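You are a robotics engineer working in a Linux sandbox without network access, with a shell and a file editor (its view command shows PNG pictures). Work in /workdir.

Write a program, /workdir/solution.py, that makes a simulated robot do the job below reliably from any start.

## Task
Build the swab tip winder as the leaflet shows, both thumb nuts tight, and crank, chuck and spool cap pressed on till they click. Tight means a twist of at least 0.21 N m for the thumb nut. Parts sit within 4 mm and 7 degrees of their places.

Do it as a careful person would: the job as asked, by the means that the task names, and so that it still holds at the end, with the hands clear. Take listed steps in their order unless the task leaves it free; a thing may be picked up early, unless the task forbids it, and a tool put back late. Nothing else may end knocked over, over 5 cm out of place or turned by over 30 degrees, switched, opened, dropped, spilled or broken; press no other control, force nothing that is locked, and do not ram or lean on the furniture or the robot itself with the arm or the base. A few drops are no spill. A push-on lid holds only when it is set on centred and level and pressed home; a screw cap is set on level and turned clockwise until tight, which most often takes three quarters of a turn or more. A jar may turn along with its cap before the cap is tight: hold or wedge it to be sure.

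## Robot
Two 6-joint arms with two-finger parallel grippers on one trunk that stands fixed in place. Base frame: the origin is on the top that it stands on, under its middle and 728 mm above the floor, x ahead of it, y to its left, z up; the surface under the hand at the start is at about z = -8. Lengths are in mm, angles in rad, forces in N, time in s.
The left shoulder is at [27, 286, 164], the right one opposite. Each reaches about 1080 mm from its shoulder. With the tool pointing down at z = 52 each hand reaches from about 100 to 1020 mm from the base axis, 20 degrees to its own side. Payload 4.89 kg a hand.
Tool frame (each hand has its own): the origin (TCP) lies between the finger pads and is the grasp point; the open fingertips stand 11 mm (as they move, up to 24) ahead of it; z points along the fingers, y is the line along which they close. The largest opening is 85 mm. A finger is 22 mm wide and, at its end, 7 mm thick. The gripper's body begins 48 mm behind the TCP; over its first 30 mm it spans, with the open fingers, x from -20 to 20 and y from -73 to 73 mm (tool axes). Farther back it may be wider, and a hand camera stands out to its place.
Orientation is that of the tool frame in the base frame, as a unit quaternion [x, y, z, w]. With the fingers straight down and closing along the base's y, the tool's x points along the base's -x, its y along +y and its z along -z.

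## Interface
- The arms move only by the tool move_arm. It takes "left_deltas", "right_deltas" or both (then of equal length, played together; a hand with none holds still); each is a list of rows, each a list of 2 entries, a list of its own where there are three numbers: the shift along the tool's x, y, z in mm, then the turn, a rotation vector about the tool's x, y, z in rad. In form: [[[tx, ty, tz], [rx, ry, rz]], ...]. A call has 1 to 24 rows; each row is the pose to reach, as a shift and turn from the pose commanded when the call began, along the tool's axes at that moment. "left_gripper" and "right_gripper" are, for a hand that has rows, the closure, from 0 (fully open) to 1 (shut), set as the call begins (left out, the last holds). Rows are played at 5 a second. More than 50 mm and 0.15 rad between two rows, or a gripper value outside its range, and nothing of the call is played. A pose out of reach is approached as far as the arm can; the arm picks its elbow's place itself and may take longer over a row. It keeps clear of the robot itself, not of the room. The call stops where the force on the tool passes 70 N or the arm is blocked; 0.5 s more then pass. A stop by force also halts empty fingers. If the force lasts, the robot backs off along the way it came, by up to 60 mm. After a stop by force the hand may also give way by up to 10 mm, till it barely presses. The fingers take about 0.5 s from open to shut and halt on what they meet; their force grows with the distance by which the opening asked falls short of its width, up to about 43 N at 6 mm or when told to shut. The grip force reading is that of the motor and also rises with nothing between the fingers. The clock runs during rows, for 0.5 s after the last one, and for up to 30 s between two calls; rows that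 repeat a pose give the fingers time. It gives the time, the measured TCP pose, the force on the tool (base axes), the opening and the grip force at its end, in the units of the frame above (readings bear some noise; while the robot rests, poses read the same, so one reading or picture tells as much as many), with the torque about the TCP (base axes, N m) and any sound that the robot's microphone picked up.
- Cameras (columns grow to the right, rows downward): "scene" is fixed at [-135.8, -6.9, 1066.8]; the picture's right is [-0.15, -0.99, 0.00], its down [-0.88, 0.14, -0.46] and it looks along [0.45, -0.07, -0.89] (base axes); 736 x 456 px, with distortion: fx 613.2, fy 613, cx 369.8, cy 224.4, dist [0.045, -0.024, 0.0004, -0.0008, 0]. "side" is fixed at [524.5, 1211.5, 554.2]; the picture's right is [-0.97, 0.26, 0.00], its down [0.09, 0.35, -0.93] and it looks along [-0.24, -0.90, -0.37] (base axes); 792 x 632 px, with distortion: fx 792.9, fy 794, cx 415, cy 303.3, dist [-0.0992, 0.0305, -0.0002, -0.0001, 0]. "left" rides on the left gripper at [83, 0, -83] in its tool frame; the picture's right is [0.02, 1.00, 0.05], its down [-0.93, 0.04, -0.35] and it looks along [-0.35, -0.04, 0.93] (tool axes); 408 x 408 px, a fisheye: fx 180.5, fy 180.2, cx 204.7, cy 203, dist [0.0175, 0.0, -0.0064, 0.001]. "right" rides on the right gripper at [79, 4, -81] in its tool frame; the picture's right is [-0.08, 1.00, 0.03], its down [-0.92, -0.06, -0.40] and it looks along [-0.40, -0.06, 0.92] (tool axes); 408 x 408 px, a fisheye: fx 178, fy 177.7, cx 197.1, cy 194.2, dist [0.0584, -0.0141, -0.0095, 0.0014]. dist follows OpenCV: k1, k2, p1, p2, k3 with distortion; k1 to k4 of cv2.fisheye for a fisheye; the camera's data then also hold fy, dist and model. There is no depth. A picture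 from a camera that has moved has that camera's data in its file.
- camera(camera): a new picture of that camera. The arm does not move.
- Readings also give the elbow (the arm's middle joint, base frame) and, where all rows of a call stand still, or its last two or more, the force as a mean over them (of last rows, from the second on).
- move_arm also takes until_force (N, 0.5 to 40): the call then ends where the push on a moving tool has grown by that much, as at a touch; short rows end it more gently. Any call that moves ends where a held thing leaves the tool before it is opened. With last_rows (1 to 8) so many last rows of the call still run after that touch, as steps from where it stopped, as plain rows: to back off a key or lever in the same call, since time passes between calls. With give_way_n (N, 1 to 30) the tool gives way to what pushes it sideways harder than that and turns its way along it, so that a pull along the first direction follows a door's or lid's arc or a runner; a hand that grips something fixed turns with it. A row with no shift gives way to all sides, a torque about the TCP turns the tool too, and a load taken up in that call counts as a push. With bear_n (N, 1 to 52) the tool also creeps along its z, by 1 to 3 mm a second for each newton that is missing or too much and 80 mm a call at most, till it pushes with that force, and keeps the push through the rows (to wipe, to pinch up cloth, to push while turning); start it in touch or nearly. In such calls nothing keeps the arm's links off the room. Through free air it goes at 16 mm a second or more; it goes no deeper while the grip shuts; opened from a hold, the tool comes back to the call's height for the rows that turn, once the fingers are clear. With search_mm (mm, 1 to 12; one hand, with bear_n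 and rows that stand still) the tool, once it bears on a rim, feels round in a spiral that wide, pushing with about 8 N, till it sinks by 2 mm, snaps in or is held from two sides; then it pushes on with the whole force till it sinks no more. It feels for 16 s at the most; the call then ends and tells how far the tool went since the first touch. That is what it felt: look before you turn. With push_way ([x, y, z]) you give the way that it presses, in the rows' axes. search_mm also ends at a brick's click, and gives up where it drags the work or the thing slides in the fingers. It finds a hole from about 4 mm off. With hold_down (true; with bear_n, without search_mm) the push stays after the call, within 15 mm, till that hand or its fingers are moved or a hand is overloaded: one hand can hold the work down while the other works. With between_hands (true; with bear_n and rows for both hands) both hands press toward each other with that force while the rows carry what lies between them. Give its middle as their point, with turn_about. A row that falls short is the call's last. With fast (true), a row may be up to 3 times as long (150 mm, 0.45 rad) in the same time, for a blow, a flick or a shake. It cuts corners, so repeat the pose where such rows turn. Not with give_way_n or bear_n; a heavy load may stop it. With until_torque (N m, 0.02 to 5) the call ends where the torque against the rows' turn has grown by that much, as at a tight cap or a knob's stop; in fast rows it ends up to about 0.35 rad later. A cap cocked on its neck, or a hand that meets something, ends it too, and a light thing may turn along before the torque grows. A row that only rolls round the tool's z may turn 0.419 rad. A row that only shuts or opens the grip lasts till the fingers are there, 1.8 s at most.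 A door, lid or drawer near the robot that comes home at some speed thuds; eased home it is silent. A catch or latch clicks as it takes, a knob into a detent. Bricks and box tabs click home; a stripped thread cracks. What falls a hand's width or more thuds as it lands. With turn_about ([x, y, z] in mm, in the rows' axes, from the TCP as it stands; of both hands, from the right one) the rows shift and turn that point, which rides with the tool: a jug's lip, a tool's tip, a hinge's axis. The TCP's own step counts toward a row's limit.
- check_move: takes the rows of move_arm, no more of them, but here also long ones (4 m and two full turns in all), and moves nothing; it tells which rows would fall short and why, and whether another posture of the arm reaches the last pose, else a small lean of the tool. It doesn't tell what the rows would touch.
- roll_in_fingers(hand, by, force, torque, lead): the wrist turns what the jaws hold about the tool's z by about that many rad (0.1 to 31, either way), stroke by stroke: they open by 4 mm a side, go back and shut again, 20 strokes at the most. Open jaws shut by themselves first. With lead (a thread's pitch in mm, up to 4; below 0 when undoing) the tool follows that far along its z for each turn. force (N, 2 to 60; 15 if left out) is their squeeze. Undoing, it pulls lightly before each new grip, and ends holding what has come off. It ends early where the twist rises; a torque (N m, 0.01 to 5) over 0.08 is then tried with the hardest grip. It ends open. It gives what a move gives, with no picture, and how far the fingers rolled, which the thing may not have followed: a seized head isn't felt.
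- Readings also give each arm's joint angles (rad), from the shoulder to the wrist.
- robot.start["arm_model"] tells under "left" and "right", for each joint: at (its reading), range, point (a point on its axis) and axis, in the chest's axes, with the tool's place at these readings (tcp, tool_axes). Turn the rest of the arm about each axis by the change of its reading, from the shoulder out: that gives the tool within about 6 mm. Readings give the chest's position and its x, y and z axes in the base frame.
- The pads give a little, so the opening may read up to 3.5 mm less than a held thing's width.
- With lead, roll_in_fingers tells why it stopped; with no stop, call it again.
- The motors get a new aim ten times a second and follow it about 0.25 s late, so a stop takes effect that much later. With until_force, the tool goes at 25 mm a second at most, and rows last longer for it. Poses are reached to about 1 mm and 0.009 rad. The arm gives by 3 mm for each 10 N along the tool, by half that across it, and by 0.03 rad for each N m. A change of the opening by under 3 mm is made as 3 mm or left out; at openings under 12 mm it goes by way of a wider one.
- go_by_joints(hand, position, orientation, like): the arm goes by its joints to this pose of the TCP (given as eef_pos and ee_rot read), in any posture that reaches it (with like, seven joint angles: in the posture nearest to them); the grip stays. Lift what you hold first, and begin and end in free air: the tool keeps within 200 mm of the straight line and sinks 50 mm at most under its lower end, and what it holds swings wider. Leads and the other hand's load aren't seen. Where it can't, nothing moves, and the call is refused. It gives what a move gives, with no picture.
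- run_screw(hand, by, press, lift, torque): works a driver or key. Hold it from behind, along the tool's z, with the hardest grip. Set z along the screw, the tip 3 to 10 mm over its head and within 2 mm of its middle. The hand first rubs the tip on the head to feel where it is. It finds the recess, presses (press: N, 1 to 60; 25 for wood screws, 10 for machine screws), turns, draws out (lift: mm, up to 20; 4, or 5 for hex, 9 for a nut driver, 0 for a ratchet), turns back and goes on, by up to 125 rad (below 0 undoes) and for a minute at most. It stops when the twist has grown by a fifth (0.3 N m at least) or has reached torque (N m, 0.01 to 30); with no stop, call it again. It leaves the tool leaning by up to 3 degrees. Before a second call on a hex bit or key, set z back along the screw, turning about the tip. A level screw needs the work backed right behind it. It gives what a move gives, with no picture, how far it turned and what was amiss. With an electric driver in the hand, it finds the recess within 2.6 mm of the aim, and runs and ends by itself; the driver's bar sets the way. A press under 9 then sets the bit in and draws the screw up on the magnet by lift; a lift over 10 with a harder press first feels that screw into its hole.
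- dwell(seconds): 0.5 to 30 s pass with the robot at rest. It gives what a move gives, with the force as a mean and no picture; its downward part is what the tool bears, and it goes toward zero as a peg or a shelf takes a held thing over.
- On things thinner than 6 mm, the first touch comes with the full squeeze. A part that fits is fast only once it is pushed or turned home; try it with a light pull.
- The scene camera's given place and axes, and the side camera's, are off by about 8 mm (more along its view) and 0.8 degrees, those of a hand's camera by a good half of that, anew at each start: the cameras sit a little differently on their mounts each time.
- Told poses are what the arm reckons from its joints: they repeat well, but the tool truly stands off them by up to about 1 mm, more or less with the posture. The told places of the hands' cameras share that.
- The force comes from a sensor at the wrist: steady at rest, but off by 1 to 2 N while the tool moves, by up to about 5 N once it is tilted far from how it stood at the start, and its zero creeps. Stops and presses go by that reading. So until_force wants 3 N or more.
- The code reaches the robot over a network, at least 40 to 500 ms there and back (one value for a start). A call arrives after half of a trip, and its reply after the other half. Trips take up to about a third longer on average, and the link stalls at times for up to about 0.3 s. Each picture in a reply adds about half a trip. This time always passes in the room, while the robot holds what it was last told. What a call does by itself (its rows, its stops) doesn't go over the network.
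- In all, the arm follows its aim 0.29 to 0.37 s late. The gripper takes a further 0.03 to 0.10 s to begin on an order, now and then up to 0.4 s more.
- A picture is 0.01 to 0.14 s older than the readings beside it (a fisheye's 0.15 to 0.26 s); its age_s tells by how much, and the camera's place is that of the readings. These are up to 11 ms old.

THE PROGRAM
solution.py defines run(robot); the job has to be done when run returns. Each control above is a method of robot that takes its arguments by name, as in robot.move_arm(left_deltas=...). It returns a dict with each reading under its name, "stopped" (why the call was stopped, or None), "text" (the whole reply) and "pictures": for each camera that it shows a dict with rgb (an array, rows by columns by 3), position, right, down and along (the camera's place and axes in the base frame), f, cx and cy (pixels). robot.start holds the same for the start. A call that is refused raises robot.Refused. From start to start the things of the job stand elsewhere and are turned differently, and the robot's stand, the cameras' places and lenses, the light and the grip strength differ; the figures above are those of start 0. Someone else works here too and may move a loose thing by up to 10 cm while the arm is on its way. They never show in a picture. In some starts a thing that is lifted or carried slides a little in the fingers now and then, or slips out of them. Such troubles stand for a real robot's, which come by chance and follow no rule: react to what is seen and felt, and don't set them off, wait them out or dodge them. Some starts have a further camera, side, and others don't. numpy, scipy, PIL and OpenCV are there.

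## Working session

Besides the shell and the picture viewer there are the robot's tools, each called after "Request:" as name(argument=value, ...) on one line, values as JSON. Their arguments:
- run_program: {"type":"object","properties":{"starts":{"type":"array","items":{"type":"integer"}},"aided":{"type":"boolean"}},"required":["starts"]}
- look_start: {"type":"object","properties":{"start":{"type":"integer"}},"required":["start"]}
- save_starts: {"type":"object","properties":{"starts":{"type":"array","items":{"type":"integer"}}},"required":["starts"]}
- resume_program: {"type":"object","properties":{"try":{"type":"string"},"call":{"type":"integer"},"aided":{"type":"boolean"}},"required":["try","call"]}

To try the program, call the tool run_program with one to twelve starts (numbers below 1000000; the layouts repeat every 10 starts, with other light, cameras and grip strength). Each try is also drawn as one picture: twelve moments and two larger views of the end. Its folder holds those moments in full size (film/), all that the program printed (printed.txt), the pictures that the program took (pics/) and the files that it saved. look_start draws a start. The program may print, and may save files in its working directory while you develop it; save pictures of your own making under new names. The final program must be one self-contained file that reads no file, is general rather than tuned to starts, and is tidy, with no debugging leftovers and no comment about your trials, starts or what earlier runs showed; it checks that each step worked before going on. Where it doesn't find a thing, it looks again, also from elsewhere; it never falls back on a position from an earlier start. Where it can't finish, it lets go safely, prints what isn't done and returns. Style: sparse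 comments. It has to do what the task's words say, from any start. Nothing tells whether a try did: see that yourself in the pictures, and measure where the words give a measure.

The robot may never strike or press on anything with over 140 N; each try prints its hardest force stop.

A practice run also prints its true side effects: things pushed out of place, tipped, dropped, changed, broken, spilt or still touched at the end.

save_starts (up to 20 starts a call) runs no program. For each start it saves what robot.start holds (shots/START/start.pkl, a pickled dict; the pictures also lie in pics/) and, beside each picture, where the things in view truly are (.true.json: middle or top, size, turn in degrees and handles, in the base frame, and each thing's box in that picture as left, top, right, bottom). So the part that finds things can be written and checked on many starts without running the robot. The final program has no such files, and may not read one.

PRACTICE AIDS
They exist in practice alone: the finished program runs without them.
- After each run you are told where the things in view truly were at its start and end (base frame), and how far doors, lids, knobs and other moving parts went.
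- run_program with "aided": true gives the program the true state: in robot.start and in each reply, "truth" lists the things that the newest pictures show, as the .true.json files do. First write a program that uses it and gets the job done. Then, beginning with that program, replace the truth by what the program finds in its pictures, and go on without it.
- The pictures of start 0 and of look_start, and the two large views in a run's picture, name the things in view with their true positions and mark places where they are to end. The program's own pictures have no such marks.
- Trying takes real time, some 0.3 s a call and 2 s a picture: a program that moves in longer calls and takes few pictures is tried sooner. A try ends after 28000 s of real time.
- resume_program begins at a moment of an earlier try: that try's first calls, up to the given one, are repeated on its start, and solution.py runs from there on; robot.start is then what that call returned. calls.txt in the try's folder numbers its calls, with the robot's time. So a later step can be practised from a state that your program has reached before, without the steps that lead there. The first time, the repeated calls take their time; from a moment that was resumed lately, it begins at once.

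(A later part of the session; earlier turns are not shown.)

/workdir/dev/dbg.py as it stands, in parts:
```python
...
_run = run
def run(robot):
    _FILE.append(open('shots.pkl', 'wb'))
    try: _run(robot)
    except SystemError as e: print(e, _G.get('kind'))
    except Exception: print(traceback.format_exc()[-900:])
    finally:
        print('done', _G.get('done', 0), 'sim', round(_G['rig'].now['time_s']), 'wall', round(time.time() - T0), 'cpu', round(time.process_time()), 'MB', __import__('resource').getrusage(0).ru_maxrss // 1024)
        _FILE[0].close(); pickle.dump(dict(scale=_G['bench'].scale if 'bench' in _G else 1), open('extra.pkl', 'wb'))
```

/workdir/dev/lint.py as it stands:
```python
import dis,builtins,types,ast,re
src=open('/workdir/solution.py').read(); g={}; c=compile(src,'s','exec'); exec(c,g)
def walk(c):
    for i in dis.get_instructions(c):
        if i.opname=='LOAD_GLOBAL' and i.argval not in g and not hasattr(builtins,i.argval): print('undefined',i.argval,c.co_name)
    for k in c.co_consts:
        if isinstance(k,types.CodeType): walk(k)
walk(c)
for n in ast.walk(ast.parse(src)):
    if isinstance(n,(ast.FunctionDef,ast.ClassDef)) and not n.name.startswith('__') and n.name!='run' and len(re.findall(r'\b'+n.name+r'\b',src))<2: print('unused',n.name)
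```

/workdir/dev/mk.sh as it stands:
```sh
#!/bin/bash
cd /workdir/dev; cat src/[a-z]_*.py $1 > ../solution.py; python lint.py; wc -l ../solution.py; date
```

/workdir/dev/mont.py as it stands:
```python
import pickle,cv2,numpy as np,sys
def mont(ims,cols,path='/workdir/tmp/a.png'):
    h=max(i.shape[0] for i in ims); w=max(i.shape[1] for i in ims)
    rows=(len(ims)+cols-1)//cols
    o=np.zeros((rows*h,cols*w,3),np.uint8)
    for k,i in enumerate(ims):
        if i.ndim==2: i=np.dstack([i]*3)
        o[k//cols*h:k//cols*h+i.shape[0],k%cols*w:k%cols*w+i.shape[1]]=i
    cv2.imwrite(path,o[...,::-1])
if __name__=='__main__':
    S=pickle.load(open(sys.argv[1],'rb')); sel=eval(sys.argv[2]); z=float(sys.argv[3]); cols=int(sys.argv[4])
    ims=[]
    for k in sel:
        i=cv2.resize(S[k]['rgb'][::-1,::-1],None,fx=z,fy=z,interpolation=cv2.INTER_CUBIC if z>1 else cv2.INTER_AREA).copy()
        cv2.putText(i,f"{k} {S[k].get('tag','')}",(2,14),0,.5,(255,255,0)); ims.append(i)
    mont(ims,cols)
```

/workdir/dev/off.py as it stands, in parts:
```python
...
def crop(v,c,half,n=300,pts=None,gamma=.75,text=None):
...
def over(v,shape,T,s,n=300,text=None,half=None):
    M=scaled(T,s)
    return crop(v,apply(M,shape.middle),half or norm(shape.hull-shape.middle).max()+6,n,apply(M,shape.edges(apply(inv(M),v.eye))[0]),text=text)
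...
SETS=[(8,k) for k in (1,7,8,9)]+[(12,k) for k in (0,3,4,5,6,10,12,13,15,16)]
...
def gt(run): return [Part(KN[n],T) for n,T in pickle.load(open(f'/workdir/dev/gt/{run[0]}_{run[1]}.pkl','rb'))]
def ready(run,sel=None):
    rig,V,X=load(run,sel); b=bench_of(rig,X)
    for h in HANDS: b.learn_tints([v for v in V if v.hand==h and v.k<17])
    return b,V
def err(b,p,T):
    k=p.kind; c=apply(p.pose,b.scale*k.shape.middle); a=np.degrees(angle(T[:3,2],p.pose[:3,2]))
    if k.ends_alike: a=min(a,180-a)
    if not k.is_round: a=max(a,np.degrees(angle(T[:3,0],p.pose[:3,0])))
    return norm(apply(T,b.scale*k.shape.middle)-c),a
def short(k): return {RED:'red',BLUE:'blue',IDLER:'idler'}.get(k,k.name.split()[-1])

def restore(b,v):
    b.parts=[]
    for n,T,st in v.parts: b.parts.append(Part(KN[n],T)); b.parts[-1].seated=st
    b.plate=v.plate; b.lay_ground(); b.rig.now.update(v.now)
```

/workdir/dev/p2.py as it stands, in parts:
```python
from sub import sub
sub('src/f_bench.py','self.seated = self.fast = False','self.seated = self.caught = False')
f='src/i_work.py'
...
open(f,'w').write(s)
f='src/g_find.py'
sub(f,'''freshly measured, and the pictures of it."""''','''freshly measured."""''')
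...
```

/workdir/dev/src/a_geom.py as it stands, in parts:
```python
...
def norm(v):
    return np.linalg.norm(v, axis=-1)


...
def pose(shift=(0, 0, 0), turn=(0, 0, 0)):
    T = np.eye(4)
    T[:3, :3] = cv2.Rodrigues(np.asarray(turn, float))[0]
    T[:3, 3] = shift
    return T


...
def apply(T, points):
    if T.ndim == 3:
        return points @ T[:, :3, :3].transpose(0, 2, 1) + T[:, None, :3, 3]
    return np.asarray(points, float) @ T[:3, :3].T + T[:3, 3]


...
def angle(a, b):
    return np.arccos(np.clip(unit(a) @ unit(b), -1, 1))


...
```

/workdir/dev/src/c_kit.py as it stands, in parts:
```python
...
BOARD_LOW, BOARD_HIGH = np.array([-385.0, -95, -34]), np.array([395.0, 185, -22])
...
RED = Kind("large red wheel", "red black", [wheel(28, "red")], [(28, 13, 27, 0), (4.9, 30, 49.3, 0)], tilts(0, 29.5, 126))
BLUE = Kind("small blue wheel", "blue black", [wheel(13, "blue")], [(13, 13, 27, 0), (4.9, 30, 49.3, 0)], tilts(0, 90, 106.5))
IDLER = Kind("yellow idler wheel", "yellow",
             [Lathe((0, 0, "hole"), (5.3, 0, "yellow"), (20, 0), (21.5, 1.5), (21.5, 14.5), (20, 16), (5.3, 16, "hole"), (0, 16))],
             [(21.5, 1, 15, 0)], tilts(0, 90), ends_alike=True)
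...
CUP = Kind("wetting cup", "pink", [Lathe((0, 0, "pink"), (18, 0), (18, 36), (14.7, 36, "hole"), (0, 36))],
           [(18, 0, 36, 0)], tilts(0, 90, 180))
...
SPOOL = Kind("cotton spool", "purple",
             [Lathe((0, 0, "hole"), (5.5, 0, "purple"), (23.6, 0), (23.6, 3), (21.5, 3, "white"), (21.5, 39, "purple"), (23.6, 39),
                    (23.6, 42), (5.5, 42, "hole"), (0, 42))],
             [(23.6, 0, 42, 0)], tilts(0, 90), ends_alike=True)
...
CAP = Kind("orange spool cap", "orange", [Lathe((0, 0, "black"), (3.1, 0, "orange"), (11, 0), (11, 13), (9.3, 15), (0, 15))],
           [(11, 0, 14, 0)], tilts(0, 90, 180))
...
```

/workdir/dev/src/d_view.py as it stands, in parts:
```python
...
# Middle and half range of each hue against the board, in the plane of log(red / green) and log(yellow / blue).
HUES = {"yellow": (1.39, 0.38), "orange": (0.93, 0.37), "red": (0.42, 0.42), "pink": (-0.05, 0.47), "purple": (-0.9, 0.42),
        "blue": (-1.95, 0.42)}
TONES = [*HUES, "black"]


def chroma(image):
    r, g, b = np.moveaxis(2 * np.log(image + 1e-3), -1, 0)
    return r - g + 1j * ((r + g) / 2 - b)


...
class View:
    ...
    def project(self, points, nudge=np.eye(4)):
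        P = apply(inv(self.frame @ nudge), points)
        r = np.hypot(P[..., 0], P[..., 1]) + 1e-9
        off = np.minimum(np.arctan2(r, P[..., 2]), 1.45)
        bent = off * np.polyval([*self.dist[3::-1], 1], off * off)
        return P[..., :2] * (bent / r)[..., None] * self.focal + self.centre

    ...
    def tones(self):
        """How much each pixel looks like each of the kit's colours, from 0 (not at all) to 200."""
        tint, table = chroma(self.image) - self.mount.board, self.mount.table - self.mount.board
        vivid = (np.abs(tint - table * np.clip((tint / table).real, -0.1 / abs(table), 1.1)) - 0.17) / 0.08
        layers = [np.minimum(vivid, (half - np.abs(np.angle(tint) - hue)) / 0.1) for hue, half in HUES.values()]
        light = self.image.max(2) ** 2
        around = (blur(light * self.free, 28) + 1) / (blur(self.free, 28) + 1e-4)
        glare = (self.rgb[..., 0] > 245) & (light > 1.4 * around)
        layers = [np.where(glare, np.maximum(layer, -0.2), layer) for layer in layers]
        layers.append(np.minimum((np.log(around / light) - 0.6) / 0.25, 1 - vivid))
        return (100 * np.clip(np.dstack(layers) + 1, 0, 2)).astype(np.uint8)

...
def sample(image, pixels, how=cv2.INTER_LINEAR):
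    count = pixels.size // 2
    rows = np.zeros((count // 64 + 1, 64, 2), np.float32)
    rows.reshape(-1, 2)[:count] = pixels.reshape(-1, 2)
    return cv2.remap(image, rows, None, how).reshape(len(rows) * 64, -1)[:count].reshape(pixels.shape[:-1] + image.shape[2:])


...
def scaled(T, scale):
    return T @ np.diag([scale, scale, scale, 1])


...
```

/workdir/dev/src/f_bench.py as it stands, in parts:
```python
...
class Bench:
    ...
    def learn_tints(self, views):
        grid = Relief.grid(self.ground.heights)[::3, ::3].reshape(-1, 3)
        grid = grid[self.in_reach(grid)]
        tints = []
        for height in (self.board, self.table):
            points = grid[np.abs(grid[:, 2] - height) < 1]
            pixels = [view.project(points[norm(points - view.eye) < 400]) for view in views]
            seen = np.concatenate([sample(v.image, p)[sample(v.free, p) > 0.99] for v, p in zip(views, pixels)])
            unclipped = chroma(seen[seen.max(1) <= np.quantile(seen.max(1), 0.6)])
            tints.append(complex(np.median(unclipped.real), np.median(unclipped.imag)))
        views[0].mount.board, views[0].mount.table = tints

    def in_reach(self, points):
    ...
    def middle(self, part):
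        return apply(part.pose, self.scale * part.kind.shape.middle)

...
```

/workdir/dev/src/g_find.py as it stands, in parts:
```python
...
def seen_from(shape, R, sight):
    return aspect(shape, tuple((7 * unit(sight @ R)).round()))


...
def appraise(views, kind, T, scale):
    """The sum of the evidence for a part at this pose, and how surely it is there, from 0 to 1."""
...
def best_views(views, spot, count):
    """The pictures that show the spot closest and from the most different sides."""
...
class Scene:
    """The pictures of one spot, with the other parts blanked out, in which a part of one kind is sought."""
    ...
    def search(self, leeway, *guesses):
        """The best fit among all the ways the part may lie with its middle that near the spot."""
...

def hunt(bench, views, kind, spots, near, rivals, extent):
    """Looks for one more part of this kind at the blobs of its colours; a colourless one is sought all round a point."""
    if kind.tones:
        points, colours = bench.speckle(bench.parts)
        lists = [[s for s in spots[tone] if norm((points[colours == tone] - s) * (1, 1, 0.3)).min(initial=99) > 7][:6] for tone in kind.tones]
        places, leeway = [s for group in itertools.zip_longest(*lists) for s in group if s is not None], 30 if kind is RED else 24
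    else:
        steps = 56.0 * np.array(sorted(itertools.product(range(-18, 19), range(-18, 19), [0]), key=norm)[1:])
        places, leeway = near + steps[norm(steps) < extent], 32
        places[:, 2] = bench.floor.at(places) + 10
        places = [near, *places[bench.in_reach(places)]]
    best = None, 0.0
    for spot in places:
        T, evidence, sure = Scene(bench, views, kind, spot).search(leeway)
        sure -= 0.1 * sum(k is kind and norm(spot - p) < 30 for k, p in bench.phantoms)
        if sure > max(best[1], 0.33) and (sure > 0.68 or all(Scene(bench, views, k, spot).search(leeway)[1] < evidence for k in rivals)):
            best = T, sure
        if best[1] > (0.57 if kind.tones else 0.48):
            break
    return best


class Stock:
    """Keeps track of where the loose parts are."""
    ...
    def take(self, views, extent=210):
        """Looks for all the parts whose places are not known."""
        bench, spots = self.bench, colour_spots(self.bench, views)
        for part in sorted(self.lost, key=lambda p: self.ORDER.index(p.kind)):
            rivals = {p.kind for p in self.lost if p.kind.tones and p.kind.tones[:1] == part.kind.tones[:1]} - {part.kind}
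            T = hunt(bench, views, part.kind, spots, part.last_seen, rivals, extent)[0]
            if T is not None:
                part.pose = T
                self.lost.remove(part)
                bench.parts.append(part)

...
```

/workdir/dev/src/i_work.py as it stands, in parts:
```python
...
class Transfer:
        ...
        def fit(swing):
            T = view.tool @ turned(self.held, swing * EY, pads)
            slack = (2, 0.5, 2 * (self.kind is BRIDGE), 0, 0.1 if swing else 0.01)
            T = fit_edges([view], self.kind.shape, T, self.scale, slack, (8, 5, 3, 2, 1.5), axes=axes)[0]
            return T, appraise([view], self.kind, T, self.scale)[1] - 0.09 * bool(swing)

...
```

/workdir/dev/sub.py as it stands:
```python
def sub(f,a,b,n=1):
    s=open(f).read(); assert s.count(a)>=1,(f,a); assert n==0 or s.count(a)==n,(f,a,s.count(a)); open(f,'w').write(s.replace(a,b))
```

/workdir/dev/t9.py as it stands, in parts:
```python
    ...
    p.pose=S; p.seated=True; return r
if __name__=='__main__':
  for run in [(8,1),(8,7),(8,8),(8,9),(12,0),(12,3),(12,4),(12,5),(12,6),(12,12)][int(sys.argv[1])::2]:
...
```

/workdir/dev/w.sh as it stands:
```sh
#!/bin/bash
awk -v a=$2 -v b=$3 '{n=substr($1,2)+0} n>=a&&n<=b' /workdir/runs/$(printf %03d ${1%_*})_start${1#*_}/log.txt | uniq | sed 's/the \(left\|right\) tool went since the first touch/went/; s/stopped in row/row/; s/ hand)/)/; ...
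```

View /workdir/tmp/a.png

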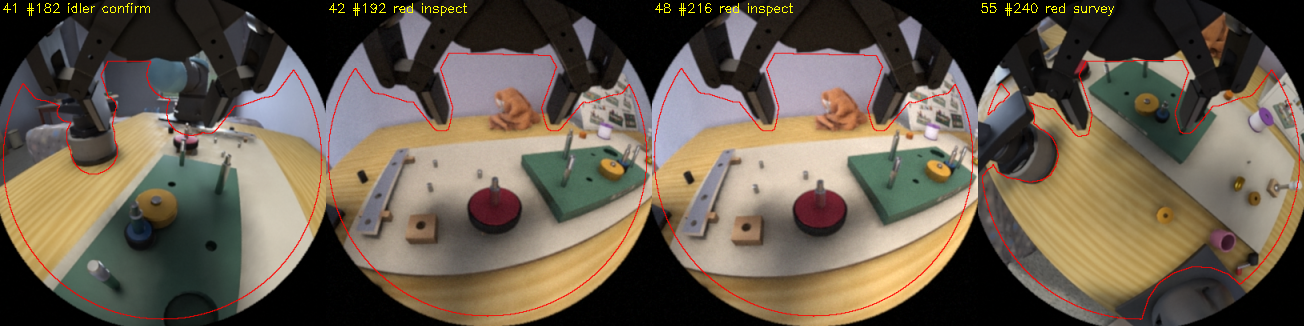

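```bash
cd /workdir/dev; export OMP_NUM_THREADS=1 OPENBLAS_NUM_THREADS=1; cat > t22.py <<'E'
from off import *
def tints(b,V,p,tone):
    out=[]
    for v in best_views(V,b.middle(p),6):
        faces,tones,areas=seen_from(p.kind.shape,p.pose[:3,:3],v.eye-b.middle(p))[3:]
        px=v.project(apply(p.pose,b.scale*faces[tones==TONES.index(tone)])); ok=sample(v.free,px)>.99
        if ok.sum()>5:
            t=chroma(sample(v.image,px[ok]))-v.mount.board; out.append(complex(np.median(t.real),np.median(t.imag)))
    return np.array(out)
if __name__=='__main__':
  for run in eval(sys.argv[1]):
    b,V=ready(run,lambda k,s:k<33)
    if run in SETS: b.parts=gt(run)
    else: restore(b,V[-1])
    V=[v for v in V if v.k<31]
    s=f"{run[1]:3d} T"+'/'.join(f"{abs(m.table-m.board):.2f}@{np.angle(m.table-m.board):.2f}" for m in b.rig.mounts.values())
    for k in (RED,CUP,CAP,IDLER,BLUE,SPOOL):
        p=[p for p in b.parts if p.kind is k]
        if p:
            t=tints(b,V,p[0],k.tones[0]); s+=f" {short(k)[:3]} {abs(t).min():.1f}-{abs(t).max():.1f}@{np.angle(t).min():.2f}..{np.angle(t).max():.2f}"
    print(s,flush=True)
E
python t22.py "[(16,25),(16,29),(16,2)]+SETS"
```

```text
 25 T0.44@1.28/0.45@1.30 red 0.6-1.0@0.13..0.22 cup 0.3-0.8@0.14..0.29 cap 0.6-1.0@0.98..1.11 idl 0.6-0.7@1.27..1.29 blu 0.3-0.8@-2.13..-2.00 spo 0.5-0.6@-0.96..-0.87
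 29 T0.24@1.46/0.23@1.43 red 1.0-1.4@0.61..0.79 cup 0.2-0.3@-0.05..0.08 cap 0.5-0.9@0.97..1.16 idl 1.3-1.6@1.47..1.50 blu 0.0-0.0@-2.83..2.32 spo 0.5-0.6@-0.83..-0.79
  2 T0.30@1.40/0.33@1.42 red 0.7-0.9@0.44..0.52 cup 0.3-0.4@0.02..0.10 cap 0.6-0.8@0.97..1.06 idl 0.7-1.0@1.39..1.44 blu 0.6-0.7@-2.04..-2.01 spo 0.5-0.6@-0.81..-0.78Traceback (most recent call last):
  File "/workdir/dev/t22.py", line 20, in <module>
    t=tints(b,V,p[0],k.tones[0]); s+=f" {short(k)[:3]} {abs(t).min():.1f}-{abs(t).max():.1f}@{np.angle(t).min():.2f}..{np.angle(t).max():.2f}"
                                                        ~~~~~~~~~~^^
    return umr_minimum(a, axis, None, out, keepdims, initial, where)
ValueError: zero-size array to reduction operation minimum which has no identity
```

```bash
cd /workdir/dev; export OMP_NUM_THREADS=1 OPENBLAS_NUM_THREADS=1; sed -i 's/t=tints(b,V,p\[0\],k.tones\[0\]); s+=/t=tints(b,V,p[0],k.tones[0]); t=t if len(t) else np.zeros(1); s+=/' t22.py; python t22.py "SETS+[(15,2)]"; cat > t21.py <<'E'
from off import *
b,V=ready((16,25),lambda k,s:k<17 or k in(41,42,43,48,49))
I=[]
for v in V[17:]:
    restore(b,v); K=IDLER if v.k==41 else RED; p=[p for p in b.parts if p.kind is K][0]; T=p.pose
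    I+= [over(v,K.shape,T,b.scale,n=240,text=f'{v.k} {appraise([v],K,T,b.scale)[1]:.2f}',half=55)]
    rgb=v.rgb; v.rgb=np.dstack([v.tones[...,TONES.index(c)] for c in ('red','black','yellow')]); I+=[crop(v,b.middle(p),55,240)]; v.rgb=rgb
mont(I[::2]+I[1::2],5)
sc=Scene(b,V[-2:],RED,b.middle(p),p); r=sc.search(14,p.pose); print(r[1:],err(b,p,r[0]),sc.fit(p.pose,True)[1:])
E
python t21.py
```

```text
  1 T0.21@0.93/0.22@0.93 red 0.0-0.0@0.00..0.00 cup 0.3-0.4@0.14..0.21 cap 0.7-1.0@1.00..1.11 idl 0.6-0.9@1.36..1.39 blu 0.4-0.6@-2.07..-2.00 spo 0.1-0.6@-0.95..-0.83
  7 T0.42@1.42/0.48@1.39 red 0.5-1.1@0.53..0.74 cup 0.3-0.4@0.24..0.41 cap 0.7-1.1@0.91..1.08 idl 0.7-1.1@1.45..1.50 blu 0.5-0.6@-1.93..-1.83 spo 0.1-0.7@-0.88..-0.17
  8 T0.29@1.34/0.34@1.36 red 0.3-0.9@0.39..0.50 cup 0.3-0.4@0.06..0.24 cap 0.6-0.8@0.77..0.84 idl 0.6-0.9@1.29..1.54 blu 0.5-0.6@-2.08..-2.03 spo 0.5-0.6@-0.96..-0.89
  9 T0.37@1.32/0.44@1.34 red 0.6-0.9@0.16..0.24 cup 0.2-0.4@-0.37..-0.17 cap 0.6-0.9@0.97..1.05 idl 0.8-1.2@1.31..1.38 blu 0.4-0.6@-2.09..-2.01 spo 0.1-0.6@-1.15..-0.89
  0 T0.23@0.81/0.26@0.82 red 0.7-1.3@0.23..0.35 cup 0.2-0.4@-0.13..-0.02 cap 0.6-0.9@0.83..1.00 idl 1.0-1.3@1.32..1.39 blu 0.5-0.8@-2.13..-1.98 spo 0.6-0.7@-0.82..-0.77
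  3 T0.30@1.13/0.26@1.13 red 0.5-0.9@0.20..0.35 cup 0.3-0.5@-0.07..0.35 cap 0.4-0.6@0.64..0.80 idl 0.6-0.9@1.34..1.37 blu 0.4-0.7@-2.08..-1.94 spo 0.4-0.7@-0.87..-0.83
  4 T0.38@1.33/0.36@1.30 red 0.8-0.9@0.22..0.36 cup 0.4-0.4@-0.26..-0.01 cap 0.6-0.8@0.86..1.00 idl 0.8-1.0@1.32..1.37 blu 0.5-0.7@-2.09..-1.97 spo 0.5-0.6@-0.96..-0.83
  5 T0.16@0.87/0.07@1.56 red 0.7-1.1@0.34..0.42 cup 0.2-0.4@0.14..0.28 cap 0.5-1.0@0.96..1.20 idl 0.7-1.1@1.38..1.59 blu 0.3-0.7@-2.07..-1.88 spo 0.4-0.5@-0.78..-0.73
  6 T0.23@1.12/0.22@1.15 red 0.0-0.0@0.00..0.00 cup 0.2-0.4@-0.02..0.32 cap 0.4-0.6@0.73..0.87 idl 0.6-0.8@1.31..1.43 blu 0.4-0.6@-2.07..-1.98 spo 0.4-0.6@-0.99..-0.88
 10 T0.21@0.91/0.21@0.90 red 0.6-1.2@0.46..0.62 cup 0.3-0.5@0.24..0.35 cap 0.6-1.0@1.00..1.16 idl 0.8-1.2@1.37..1.47 blu 0.5-0.8@-2.02..-1.90 spo 0.6-0.7@-0.81..-0.76
 12 T0.20@0.98/0.22@1.01 red 0.6-1.0@0.62..0.69 cup 0.3-0.4@-0.12..0.17 cap 0.6-0.8@0.99..1.04 idl 0.7-1.0@1.47..1.50 blu 0.5-0.7@-1.98..-1.91 spo 0.4-0.5@-0.97..-0.87
 13 T0.16@1.22/0.16@1.31 red 0.8-1.2@0.59..0.88 cup 0.3-0.5@0.32..0.48 cap 0.7-0.9@0.88..1.02 idl 0.7-1.0@1.42..1.58 blu 0.4-0.7@-2.00..-1.84 spo 0.5-0.7@-0.83..-0.74
 15 T0.20@0.86/0.22@0.95 red 0.7-1.1@0.37..0.50 cup 0.2-0.4@-0.08..0.22 cap 0.7-1.0@0.90..1.07 idl 0.8-1.2@1.40..1.48 blu 0.4-0.7@-2.01..-1.94 spo 0.5-0.6@-0.99..-0.85
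 16 T0.31@1.34/0.31@1.36 red 0.0-0.0@0.00..0.00 cup 0.2-0.5@-0.05..0.09 cap 0.6-1.0@1.03..1.18 idl 0.9-1.3@1.45..1.51 blu 0.4-0.7@-1.98..-1.89 spo 0.4-0.7@-0.91..-0.81
  2 T0.30@1.41/0.32@1.42 red 0.6-0.9@0.44..0.52 cup 0.3-0.4@0.01..0.11 cap 0.6-0.8@0.95..1.08 idl 0.7-1.0@1.39..1.43 blu 0.7-0.7@-2.05..-2.00 spo 0.5-0.6@-0.82..-0.76Traceback (most recent call last):
  File "/workdir/dev/t21.py", line 9, in <module>
    sc=Scene(b,V[-2:],RED,b.middle(p),p); r=sc.search(14,p.pose); print(r[1:],err(b,p,r[0]),sc.fit(p.pose,True)[1:])
                                                                              ~~~^^^^^^^^^^
  File "/workdir/dev/off.py", line 62, in err
    k=p.kind; c=apply(p.pose,b.scale*k.shape.middle); a=np.degrees(angle(T[:3,2],p.pose[:3,2]))
                                                                         ~^^^^^^
TypeError: 'NoneType' object is not subscriptable
```

View /workdir/tmp/a.png

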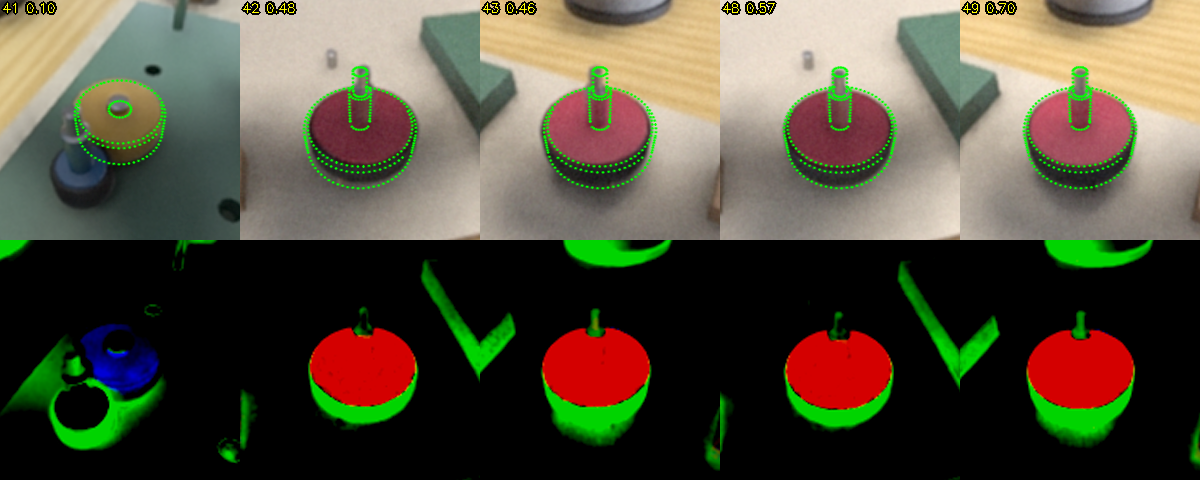

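```bash
cd /workdir/dev; grep hunt ../runs/016_start25/log.txt | head -14 | cut -c12-125; for s in 0 1 2 3 6 7 29; do grep hunt ../runs/016_start$s/log.txt | python -c "
import sys,re
o=[]
for l in sys.stdin:
    m=re.search(r'hunt (\w+).*d=\[(.*?)\].* ([\d.]+)$',l)
    if not m: o.append(' '.join(l.split()[3:5])); continue
    d=sum(float(x)**2 for x in m[2].split())**.5
    if d>4 or float(m[3])<.5: o.append(f'{l.split()[0]} {m[1]} d{d:.0f} {m[3]}')
print($s,o)"; done; cat g7.py; cat g10.py | head -40
```

```text
  hunt spool at [ 426.7 -231.5   21.9] tilt 0 TRUE d=[ 0.3 -0.5 -0.9] tilt 0 [shot 28] 0.74
  hunt cup at [171.6 102.3  29.5] tilt 129 TRUE d=[  12.4 -437.3  -22.5] tilt 0 [shot 28] 0.65
  hunt idler at [349.7 -40.3   7.7] tilt 0 TRUE d=[ 0.3 -0.7  1.3] tilt 0 [shot 28] 0.46
  hunt red at [173.1 105.   31.3] tilt 0 TRUE d=[ 1.9 -2.   0.7] tilt 0 [shot 28] 0.48
  hunt blue at [74.  60.4 17.3] tilt 0 TRUE d=[ 1.  -0.4  1.7] tilt 0 [shot 28] 0.61
  hunt crank at [ 196.7 -432.2   -0.6] tilt 90 TRUE d=[ 0.3 -1.8 -0.4] tilt 91 [shot 28] 0.65
  hunt cap at [ 413.  -140.5    7.6] tilt 0 TRUE d=[ 1.  -0.5  0.4] tilt 0 [shot 28] 0.73
  hunt nut at [ 283.9 -328.7    8.4] tilt 0 TRUE d=[ 0.1 -1.3 -0.4] tilt 0 [shot 28] 0.59
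  hunt nut at [ 135.4 -230.8   -2.7] tilt 0 TRUE d=[ 0.6 -1.2 -0.3] tilt 0 [shot 28] 0.63
  hunt chuck at [ 272.  -280.8    9.6] tilt 90 TRUE d=[ 0.  -1.2  0.4] tilt 90 [shot 28] 0.53
  hunt bar at [224.1 258.9  16.4] tilt 0 TRUE d=[ 0.9  0.1 -1.4] tilt 0 [shot 28] 0.58
  hunt post at [ 346.1 -358.3   38.8] tilt 0 TRUE d=[ 0.9 -1.7 -0.8] tilt 0 [shot 28] 0.60
  hunt sleeve at [ 77.1 212.4   0.4] tilt 0 TRUE d=[ 0.9 -0.4 -0.4] tilt 0 [shot 28] 0.66
  hunt sleeve at [241.2 344.    0.3] tilt 0 TRUE d=[ 0.8 -0.  -0.3] tilt 0 [shot 28] 0.65
0 []
1 []
2 ['red NONE']
3 []
6 []
7 []
29 ['#115 post d1 0.48']
from off import *
ORDER=[SPOOL,CUP,IDLER,RED,BLUE,CRANK,CAP,NUT,NUT,CHUCK,BRIDGE,POST,SLEEVE,SLEEVE]
for run in SETS[int(sys.argv[1])::2]:
    b,A=ready(run); G=gt(run); t0=time.time(); V=[v for v in A if 0<v.k<17 or 'survey' in v.tag]
    S=colour_spots(b,V); rep=[]; M=scaled(b.rig.bench,b.scale)
    near=lambda k:apply(M,(-340,45,-7) if k is BRIDGE else (335,45,17))
    def show(k,T,q):
        if T is None: return f'{short(k)} NONE'
        e=min(err(b,p,T) for p in G if p.kind is k); return f'{short(k)} {q*100:.0f}'+(f' !{e[0]:.0f},{e[1]:.0f}' if e[0]>2.5 or e[1]>8 else '')
    for k in ORDER:
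        T,q=hunt(b,V,k,S,near(k),[r for r in set(ORDER[ORDER.index(k):]) if r is not k and r.tones[:1]==k.tones[:1]!=[]]); rep.append(show(k,T,q))
        if T is not None: b.parts.append(Part(k,T))
    print(run,f'{time.time()-t0:.0f}s','; '.join(rep)); rep=[]
    for p in b.parts:
        k=p.kind; c=apply(p.pose,b.scale*k.shape.middle)
        W=[v for v in A if k.name in v.tag and any(u['name']==k.name and norm(u['centre']-c)<14 for u in v.truth)]
        T,_,q=Scene(b,W+V,k,c,p).search(14,p.pose); rep.append(show(k,T,q))
    print('     close:','; '.join(r for r in rep if '!' in r or 'NONE' in r or int(r.split()[1])<55))
    if len(sys.argv)>2: print('     false:','; '.join(f'{short(k)} {hunt(b,V,k,S,near(k))[1]*100:.0f}' for k in dict.fromkeys(ORDER) if k.tones or sys.argv[2]=='all'))
from off import *
for run in SETS[int(sys.argv[1])::2]:
    b,A=ready(run); G=gt(run); V=[v for v in A if 0<v.k<17 or 'survey' in v.tag]; rep=[]
    for k in (BRIDGE,POST):
        p=[p for p in G if p.kind is k][0]; c=b.middle(p); b.parts=[q for q in G if q is not p]
        W=[v for v in A if k.name in v.tag]
        r=[Scene(b,U,k,c).search(14)[2] for U in (V,W)]
        far=[]
        for s in np.random.default_rng(1).uniform((-500,-250,-15),(500,220,-10),(60,3)):
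            s=apply(b.rig.bench,s)
            if b.in_reach(s) and norm(s-c)>k.shape.size+70 and len(far)<22: far.append(Scene(b,V,k,s).search(32)[2])
        rep.append(f'{short(k)} {np.array(r)} false {np.sort(far)[::-1][:3]}')
    print(run,*rep,flush=True)
print(__import__('resource').getrusage(0).ru_maxrss//1024)
```

```bash
cd /workdir/dev; export OMP_NUM_THREADS=1 OPENBLAS_NUM_THREADS=1; cat > p6.py <<'E'
from sub import sub
f='src/g_find.py'
sub(f,'''        if sure > max(best[1], 0.33) and (sure > 0.68 or all(Scene(bench, views, k, spot).search(leeway)[1] < evidence for k in rivals)):
            best = T, sure
''','''        if sure > max(best[1], 0.33):
            middle = apply(T, bench.scale * kind.shape.middle)
            if all(Scene(bench, views, k, middle).search(max(10, k.shape.size - 8))[1] < evidence for k in rivals):
                best = T, sure
''')
sub(f,'''if p.kind.tones and p.kind.tones[:1] == part.kind.tones[:1]} - {part.kind}''','''if look_alike(p.kind, part.kind)} - {part.kind}''')
sub(f,'''def hunt(''','''def look_alike(*kinds):
    hues = [HUES[tone][0] for kind in kinds for tone in kind.tones if tone in HUES]
    return len(hues) == 2 and np.ptp(hues) < 0.6


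def hunt(''')
f='src/d_view.py'
sub(f,'''        vivid = (np.abs(tint - table * np.clip((tint / table).real, -0.1 / abs(table), 1.1)) - 0.17) / 0.08
''','''        on_board = cv2.fillPoly(np.zeros(tint.shape, np.uint8), [self.project(self.mount.rim).round().astype(np.int32)], 1)
        background = table * np.clip((tint / table).real, -0.1 / abs(table), np.where(on_board, min(1.1, 0.2 / abs(table)), 1.1))
        vivid = (np.abs(tint - background) - PALE) / 0.08
''')
sub(f,'''"pink": (-0.05, 0.47)''','''"pink": (0.03, 0.55)''')
sub(f,'''"red": (0.42, 0.42)''','''"red": (0.42, 0.48)''')
sub(f,'''TONES = [*HUES, "black"]
''','''TONES = [*HUES, "black"]
PALE = 0.17
''')
sub('src/f_bench.py','''        views[0].mount.board, views[0].mount.table = tints
''','''        mount, corners = views[0].mount, np.where([(0, 0, 1), (1, 0, 1), (1, 1, 1), (0, 1, 1)], BOARD_HIGH - (6, 6, 0), BOARD_LOW + 6)
        mount.board, mount.table = tints
        mount.rim = apply(scaled(self.rig.bench, self.scale), np.linspace(corners, np.roll(corners, -1, 0), 40, axis=1).reshape(-1, 3))
''')
E
python p6.py; cat > g20.py <<'E'
import off
from off import *
from off import _ if False else None
E
cat > g20.py <<'E'
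import off
from off import *
ALL=SETS+[(16,25),(16,29),(16,2),(15,2)]
H0=dict(HUES); chroma0=off.chroma
def trial(run,pale,sat,jit):
    r=np.random.default_rng(run[1]); off.PALE=pale; off.chroma=lambda i:chroma0(i)
    for k,(h,w) in H0.items(): HUES[k]=(h+jit*r.choice([-1,1]),w)
    b,A=ready(run,lambda k,s:k<33); V=[v for v in A if 'calibrate' in v.tag or 'survey' in v.tag]; t0=time.time()
    tr={}
    for v in A:
        for t in v.truth: tr[t['name'],tuple(np.round(np.array(t['centre'])/20))]=t
    rep=[]; h0=hunt
    def h(b,v,k,*a):
        T,q=h0(b,v,k,*a)
        if T is None: rep.append(short(k)+' NONE')
        else:
            d=min([norm(t['centre']-apply(T,b.scale*k.shape.middle)) for t in tr.values() if t['name']==k.name] or [999])
            if d>5 or q<.52: rep.append(f'{short(k)} {q*100:.0f}'+f' !{d:.0f}'*int(d>5))
        return T,q
    off.hunt=h; st=Stock(b); st.lost=[p for p in st.lost if p.kind.tones]; st.take(V); off.hunt=h0
    return f"{run[1]}({time.time()-t0:.0f}s) "+', '.join(rep)
for cfg in eval(sys.argv[1]): print(cfg,' | '.join(trial(run,*cfg) for run in (eval(sys.argv[2]) if len(sys.argv)>2 else ALL)),flush=True)
E
timeout 570 python g20.py "[(0.17,1,0),(0.13,1,0)]"
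```

```text
(0.17, 1, 0) 1(16s)  | 7(14s)  | 8(16s)  | 9(15s)  | 0(14s)  | 3(15s)  | 4(12s)  | 5(19s)  | 6(17s)  | 10(16s)  | 12(15s)  | 13(16s)  | 15(15s)  | 16(17s)  | 25(18s)  | 29(17s) sleeve 50 | 2(16s)  | 2(15s) 
```

```bash
cd /workdir/dev; export OMP_NUM_THREADS=1 OPENBLAS_NUM_THREADS=1; sed -i 's/return f"{run\[1\]}({time.time()-t0:.0f}s) "/return f"{run[1]} "/' g20.py; python g20.py "[(0.12,1,0),(0.25,1,0),(0.15,1,0.17)]"
```

```text
(0.12, 1, 0) 1  | 7  | 8  | 9  | 0  | 3  | 4  | 5  | 6  | 10  | 12  | 13  | 15  | 16  | 25  | 29 sleeve 50 | 2  | 2 
Still running in the background as job /tmp/bash_jobs.1000/36868bbb037e (pid 5292).
```

```bash
cat /tmp/bash_jobs.1000/36868bbb037e/stdout
```

```text
(0.12, 1, 0) 1  | 7  | 8  | 9  | 0  | 3  | 4  | 5  | 6  | 10  | 12  | 13  | 15  | 16  | 25  | 29 sleeve 50 | 2  | 2 
(0.25, 1, 0) 1 cup 49 | 7  | 8  | 9  | 0  | 3  | 4 nut 49 | 5  | 6  | 10  | 12 cup 41 | 13  | 15  | 16 blue 52 | 25  | 29 sleeve 50 | 2  | 2 
(0.15, 1, 0.17) 1  | 7  | 8  | 9  | 0  | 3 nut 51, nut 38 | 4 nut 44 | 5  | 6 cap NONE | 10  | 12  | 13  | 15  | 16  | 25  | 29 cap NONE, nut 44, nut 39, sleeve 50 | 2  | 2 
```

```bash
cd /workdir/dev; export OMP_NUM_THREADS=1 OPENBLAS_NUM_THREADS=1; cat > p7.py <<'E'
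from sub import sub
f='src/d_view.py'
sub(f,'''"yellow": (1.39, 0.38), "orange": (0.93, 0.37)''','''"yellow": (1.45, 0.42), "orange": (0.91, 0.42)''')
sub(f,'PALE = 0.17','PALE = 0.125')
E
python p7.py; timeout 570 python g20.py "[(0.125,1,0)]"; sed 's/^def run(robot):/def run(robot):\n    del STEPS[2:]/' dbg.py > dbg2.py; ./mk.sh dbg2.py
```

```text
(0.125, 1, 0) 1  | 7  | 8  | 9  | 0  | 3  | 4  | 5  | 6  | 10  | 12  | 13  | 15  | 16  | 25  | 29 sleeve 50 | 2  | 2 
1888 ../solution.py
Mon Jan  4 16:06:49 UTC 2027
```

Request:
run_program(starts=[31], aided=true)

```text
start 31: the program ran to its end; ended at 306 s after 227 calls; force stops 0; side effects: none; picture: runs/017_start31/film.png
truly, at the start (base frame, mm): large red wheel middle [49.0, 139.0, 11.0], turned 142.0 degrees; yellow idler wheel middle [199.0, 115.0, 12.0], turned -15.0 degrees; small blue wheel middle [133.0, 214.0, 36.0], turned 154.0 degrees; spacer sleeve middle [296.0, 239.0, 15.0], turned 20.0 degrees; spacer sleeve middle [189.0, 353.0, 3.0], turned 36.0 degrees; bridge bar middle [208.0, 295.0, 18.0], turned -172.0 degrees; cotton spool middle [409.0, -332.0, 24.0], turned -137.0 degrees; guide post middle [304.0, -333.0, 41.0], turned -98.0 degrees; wetting cup middle [216.0, -243.0, 21.0], turned -26.0 degrees; thumb nut middle [103.0, -277.0, 0.0], turned -109.0 degrees; thumb nut middle [278.0, -300.0, 11.0], turned -55.0 degrees; hand crank middle [281.0, -210.0, 13.0], turned 82.0 degrees; brass chuck middle [201.0, -301.0, 13.0], turned 139.0 degrees; orange spool cap middle [366.0, -152.0, 11.0], turned 164.0 degrees; small orange t-shirt middle [549.0, 49.0, 25.0], its own corners (two of the hem, then the upper outer ends) [[472.0, 30.0, -5.0], [541.0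, 51.0, -6.0], [612.0, -41.0, -6.0], [483.0, 115.0, -6.0]], the middle of its top edge [635.0, 39.0, -2.0], 21% lying open; tip winder leaflet middle [564.0, -319.0, 126.0], turned -79.0 degrees
truly, at the end (base frame, mm): large red wheel middle [49.0, 139.0, 11.0], turned 142.0 degrees; yellow idler wheel middle [191.0, -38.0, 32.0], turned 24.0 degrees; small blue wheel middle [197.0, -70.0, 43.0], turned -46.0 degrees; spacer sleeve middle [296.0, 239.0, 15.0], turned 20.0 degrees; spacer sleeve middle [189.0, 353.0, 3.0], turned 36.0 degrees; bridge bar middle [208.0, 295.0, 18.0], turned -172.0 degrees; cotton spool middle [409.0, -332.0, 24.0], turned -137.0 degrees; guide post middle [304.0, -333.0, 41.0], turned -98.0 degrees; wetting cup middle [216.0, -243.0, 21.0], turned -26.0 degrees; thumb nut middle [103.0, -277.0, 0.0], turned -109.0 degrees; thumb nut middle [278.0, -300.0, 11.0], turned -55.0 degrees; hand crank middle [281.0, -210.0, 13.0], turned 82.0 degrees; brass chuck middle [200.0, -300.0, 13.0], turned 119.0 degrees; orange spool cap middle [366.0, -152.0, 11.0], turned 164.0 degrees; tip winder leaflet middle [564.0, -319.0, 126.0], turned -79.0 degrees
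#169 t=219   inspect 0 0.10 idler at [198.  115.2  11.4] tilt 0 TRUE d=[81.  18.8  0.6] tilt 0 [shot 40]
done 2 sim 306 wall 214 cpu 12 MB 299
```

```bash
cd /workdir/dev; ./w.sh 17_31 130 230 130 | tail -22; ./mk.sh dbg.py
```

```text
#137 t=169 sink [ 0.4 -0.4 -0.8] F [ 0.5 -0.4 0.2]
#137 t=169 let_go [ 0.4 -0.4 -0.8] F [ 0.5 -0.4 0.2]
#149 t=186 plate True [-0.1 0.3] -0.07 0.85
#149 t=186 confirm True 0.63 [0.4 0.4 0. ] blue at [196.7 -70.2 43. ] tilt 0 TRUE d=[0.3 0.2 0. ] tilt 0 [shot 36]
#149 t=186 == yellow idler wheel
#169 t=219 LOSE idler [213.6 -29.9 25.2] idler inspect
#169 t=219 inspect 0 0.10 idler at [198. 115.2 11.4] tilt 0 TRUE d=[81. 18.8 0.6] tilt 0 [shot 40]
#183 t=235 hunt idler at [278.9 135.3 10.4] tilt 0 TRUE d=[ 0.1 -1.3 1.6] tilt 0 [shot 44] 0.79
#195 t=256 inspect 2 0.84 idler at [279.3 134.2 11.1] tilt 0 TRUE d=[-0.3 -0.2 0.9] tilt 0 [shot 46]
#195 t=256 plan left slant 0 w 40 final room [46.9 47.5]
#201 t=265 pick [85] held [-0.8 0.2 0. ] [ 0. -0. 0.] w -0.1 idler at [279.8 135.2 11.2] tilt 0 TRUE d=[-0.8 -1.2 0.8] tilt 0 [sho
#205 t=270 plate True [-0.3 -0.4] -0.12 0.86
#205 t=270 watch True [93, 91, 92, 83, 89, 58, 57] held [-0.7 0.1 0.1] [ 0. 0. -0.] w -0.5 idler at [191.4 -37.8 65.2] tilt 0 TRUE
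#207 t=273 until_force=5 | row 5 (left): touch
#208 t=274 until_force=5 | row 3 (left): touch
#209 t=278 bear_n=10 search_mm=3 | went: [-0.4, 0.6, -18.3] | row 3 (left): sank
#209 t=278 press 10 3 [-0.1 1.1 -1.2] F [-0.8 -0.1 1.9]
#209 t=278 sink [-0.1 1.1 -1.2] F [-0.8 -0.1 1.9]
#209 t=278 let_go [-0.1 1.1 -1.2] F [-0.8 -0.1 1.9]
#221 t=296 plate True [ 0.2 -0. ] 0.12 0.81
#221 t=296 confirm True 0.89 [ 0.2 -0.5 0. ] idler at [191.1 -38.4 32.2] tilt 0 TRUE d=[-0.1 0.4 -0.2] tilt 0 [shot 51]

1887 ../solution.py
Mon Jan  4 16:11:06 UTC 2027
```

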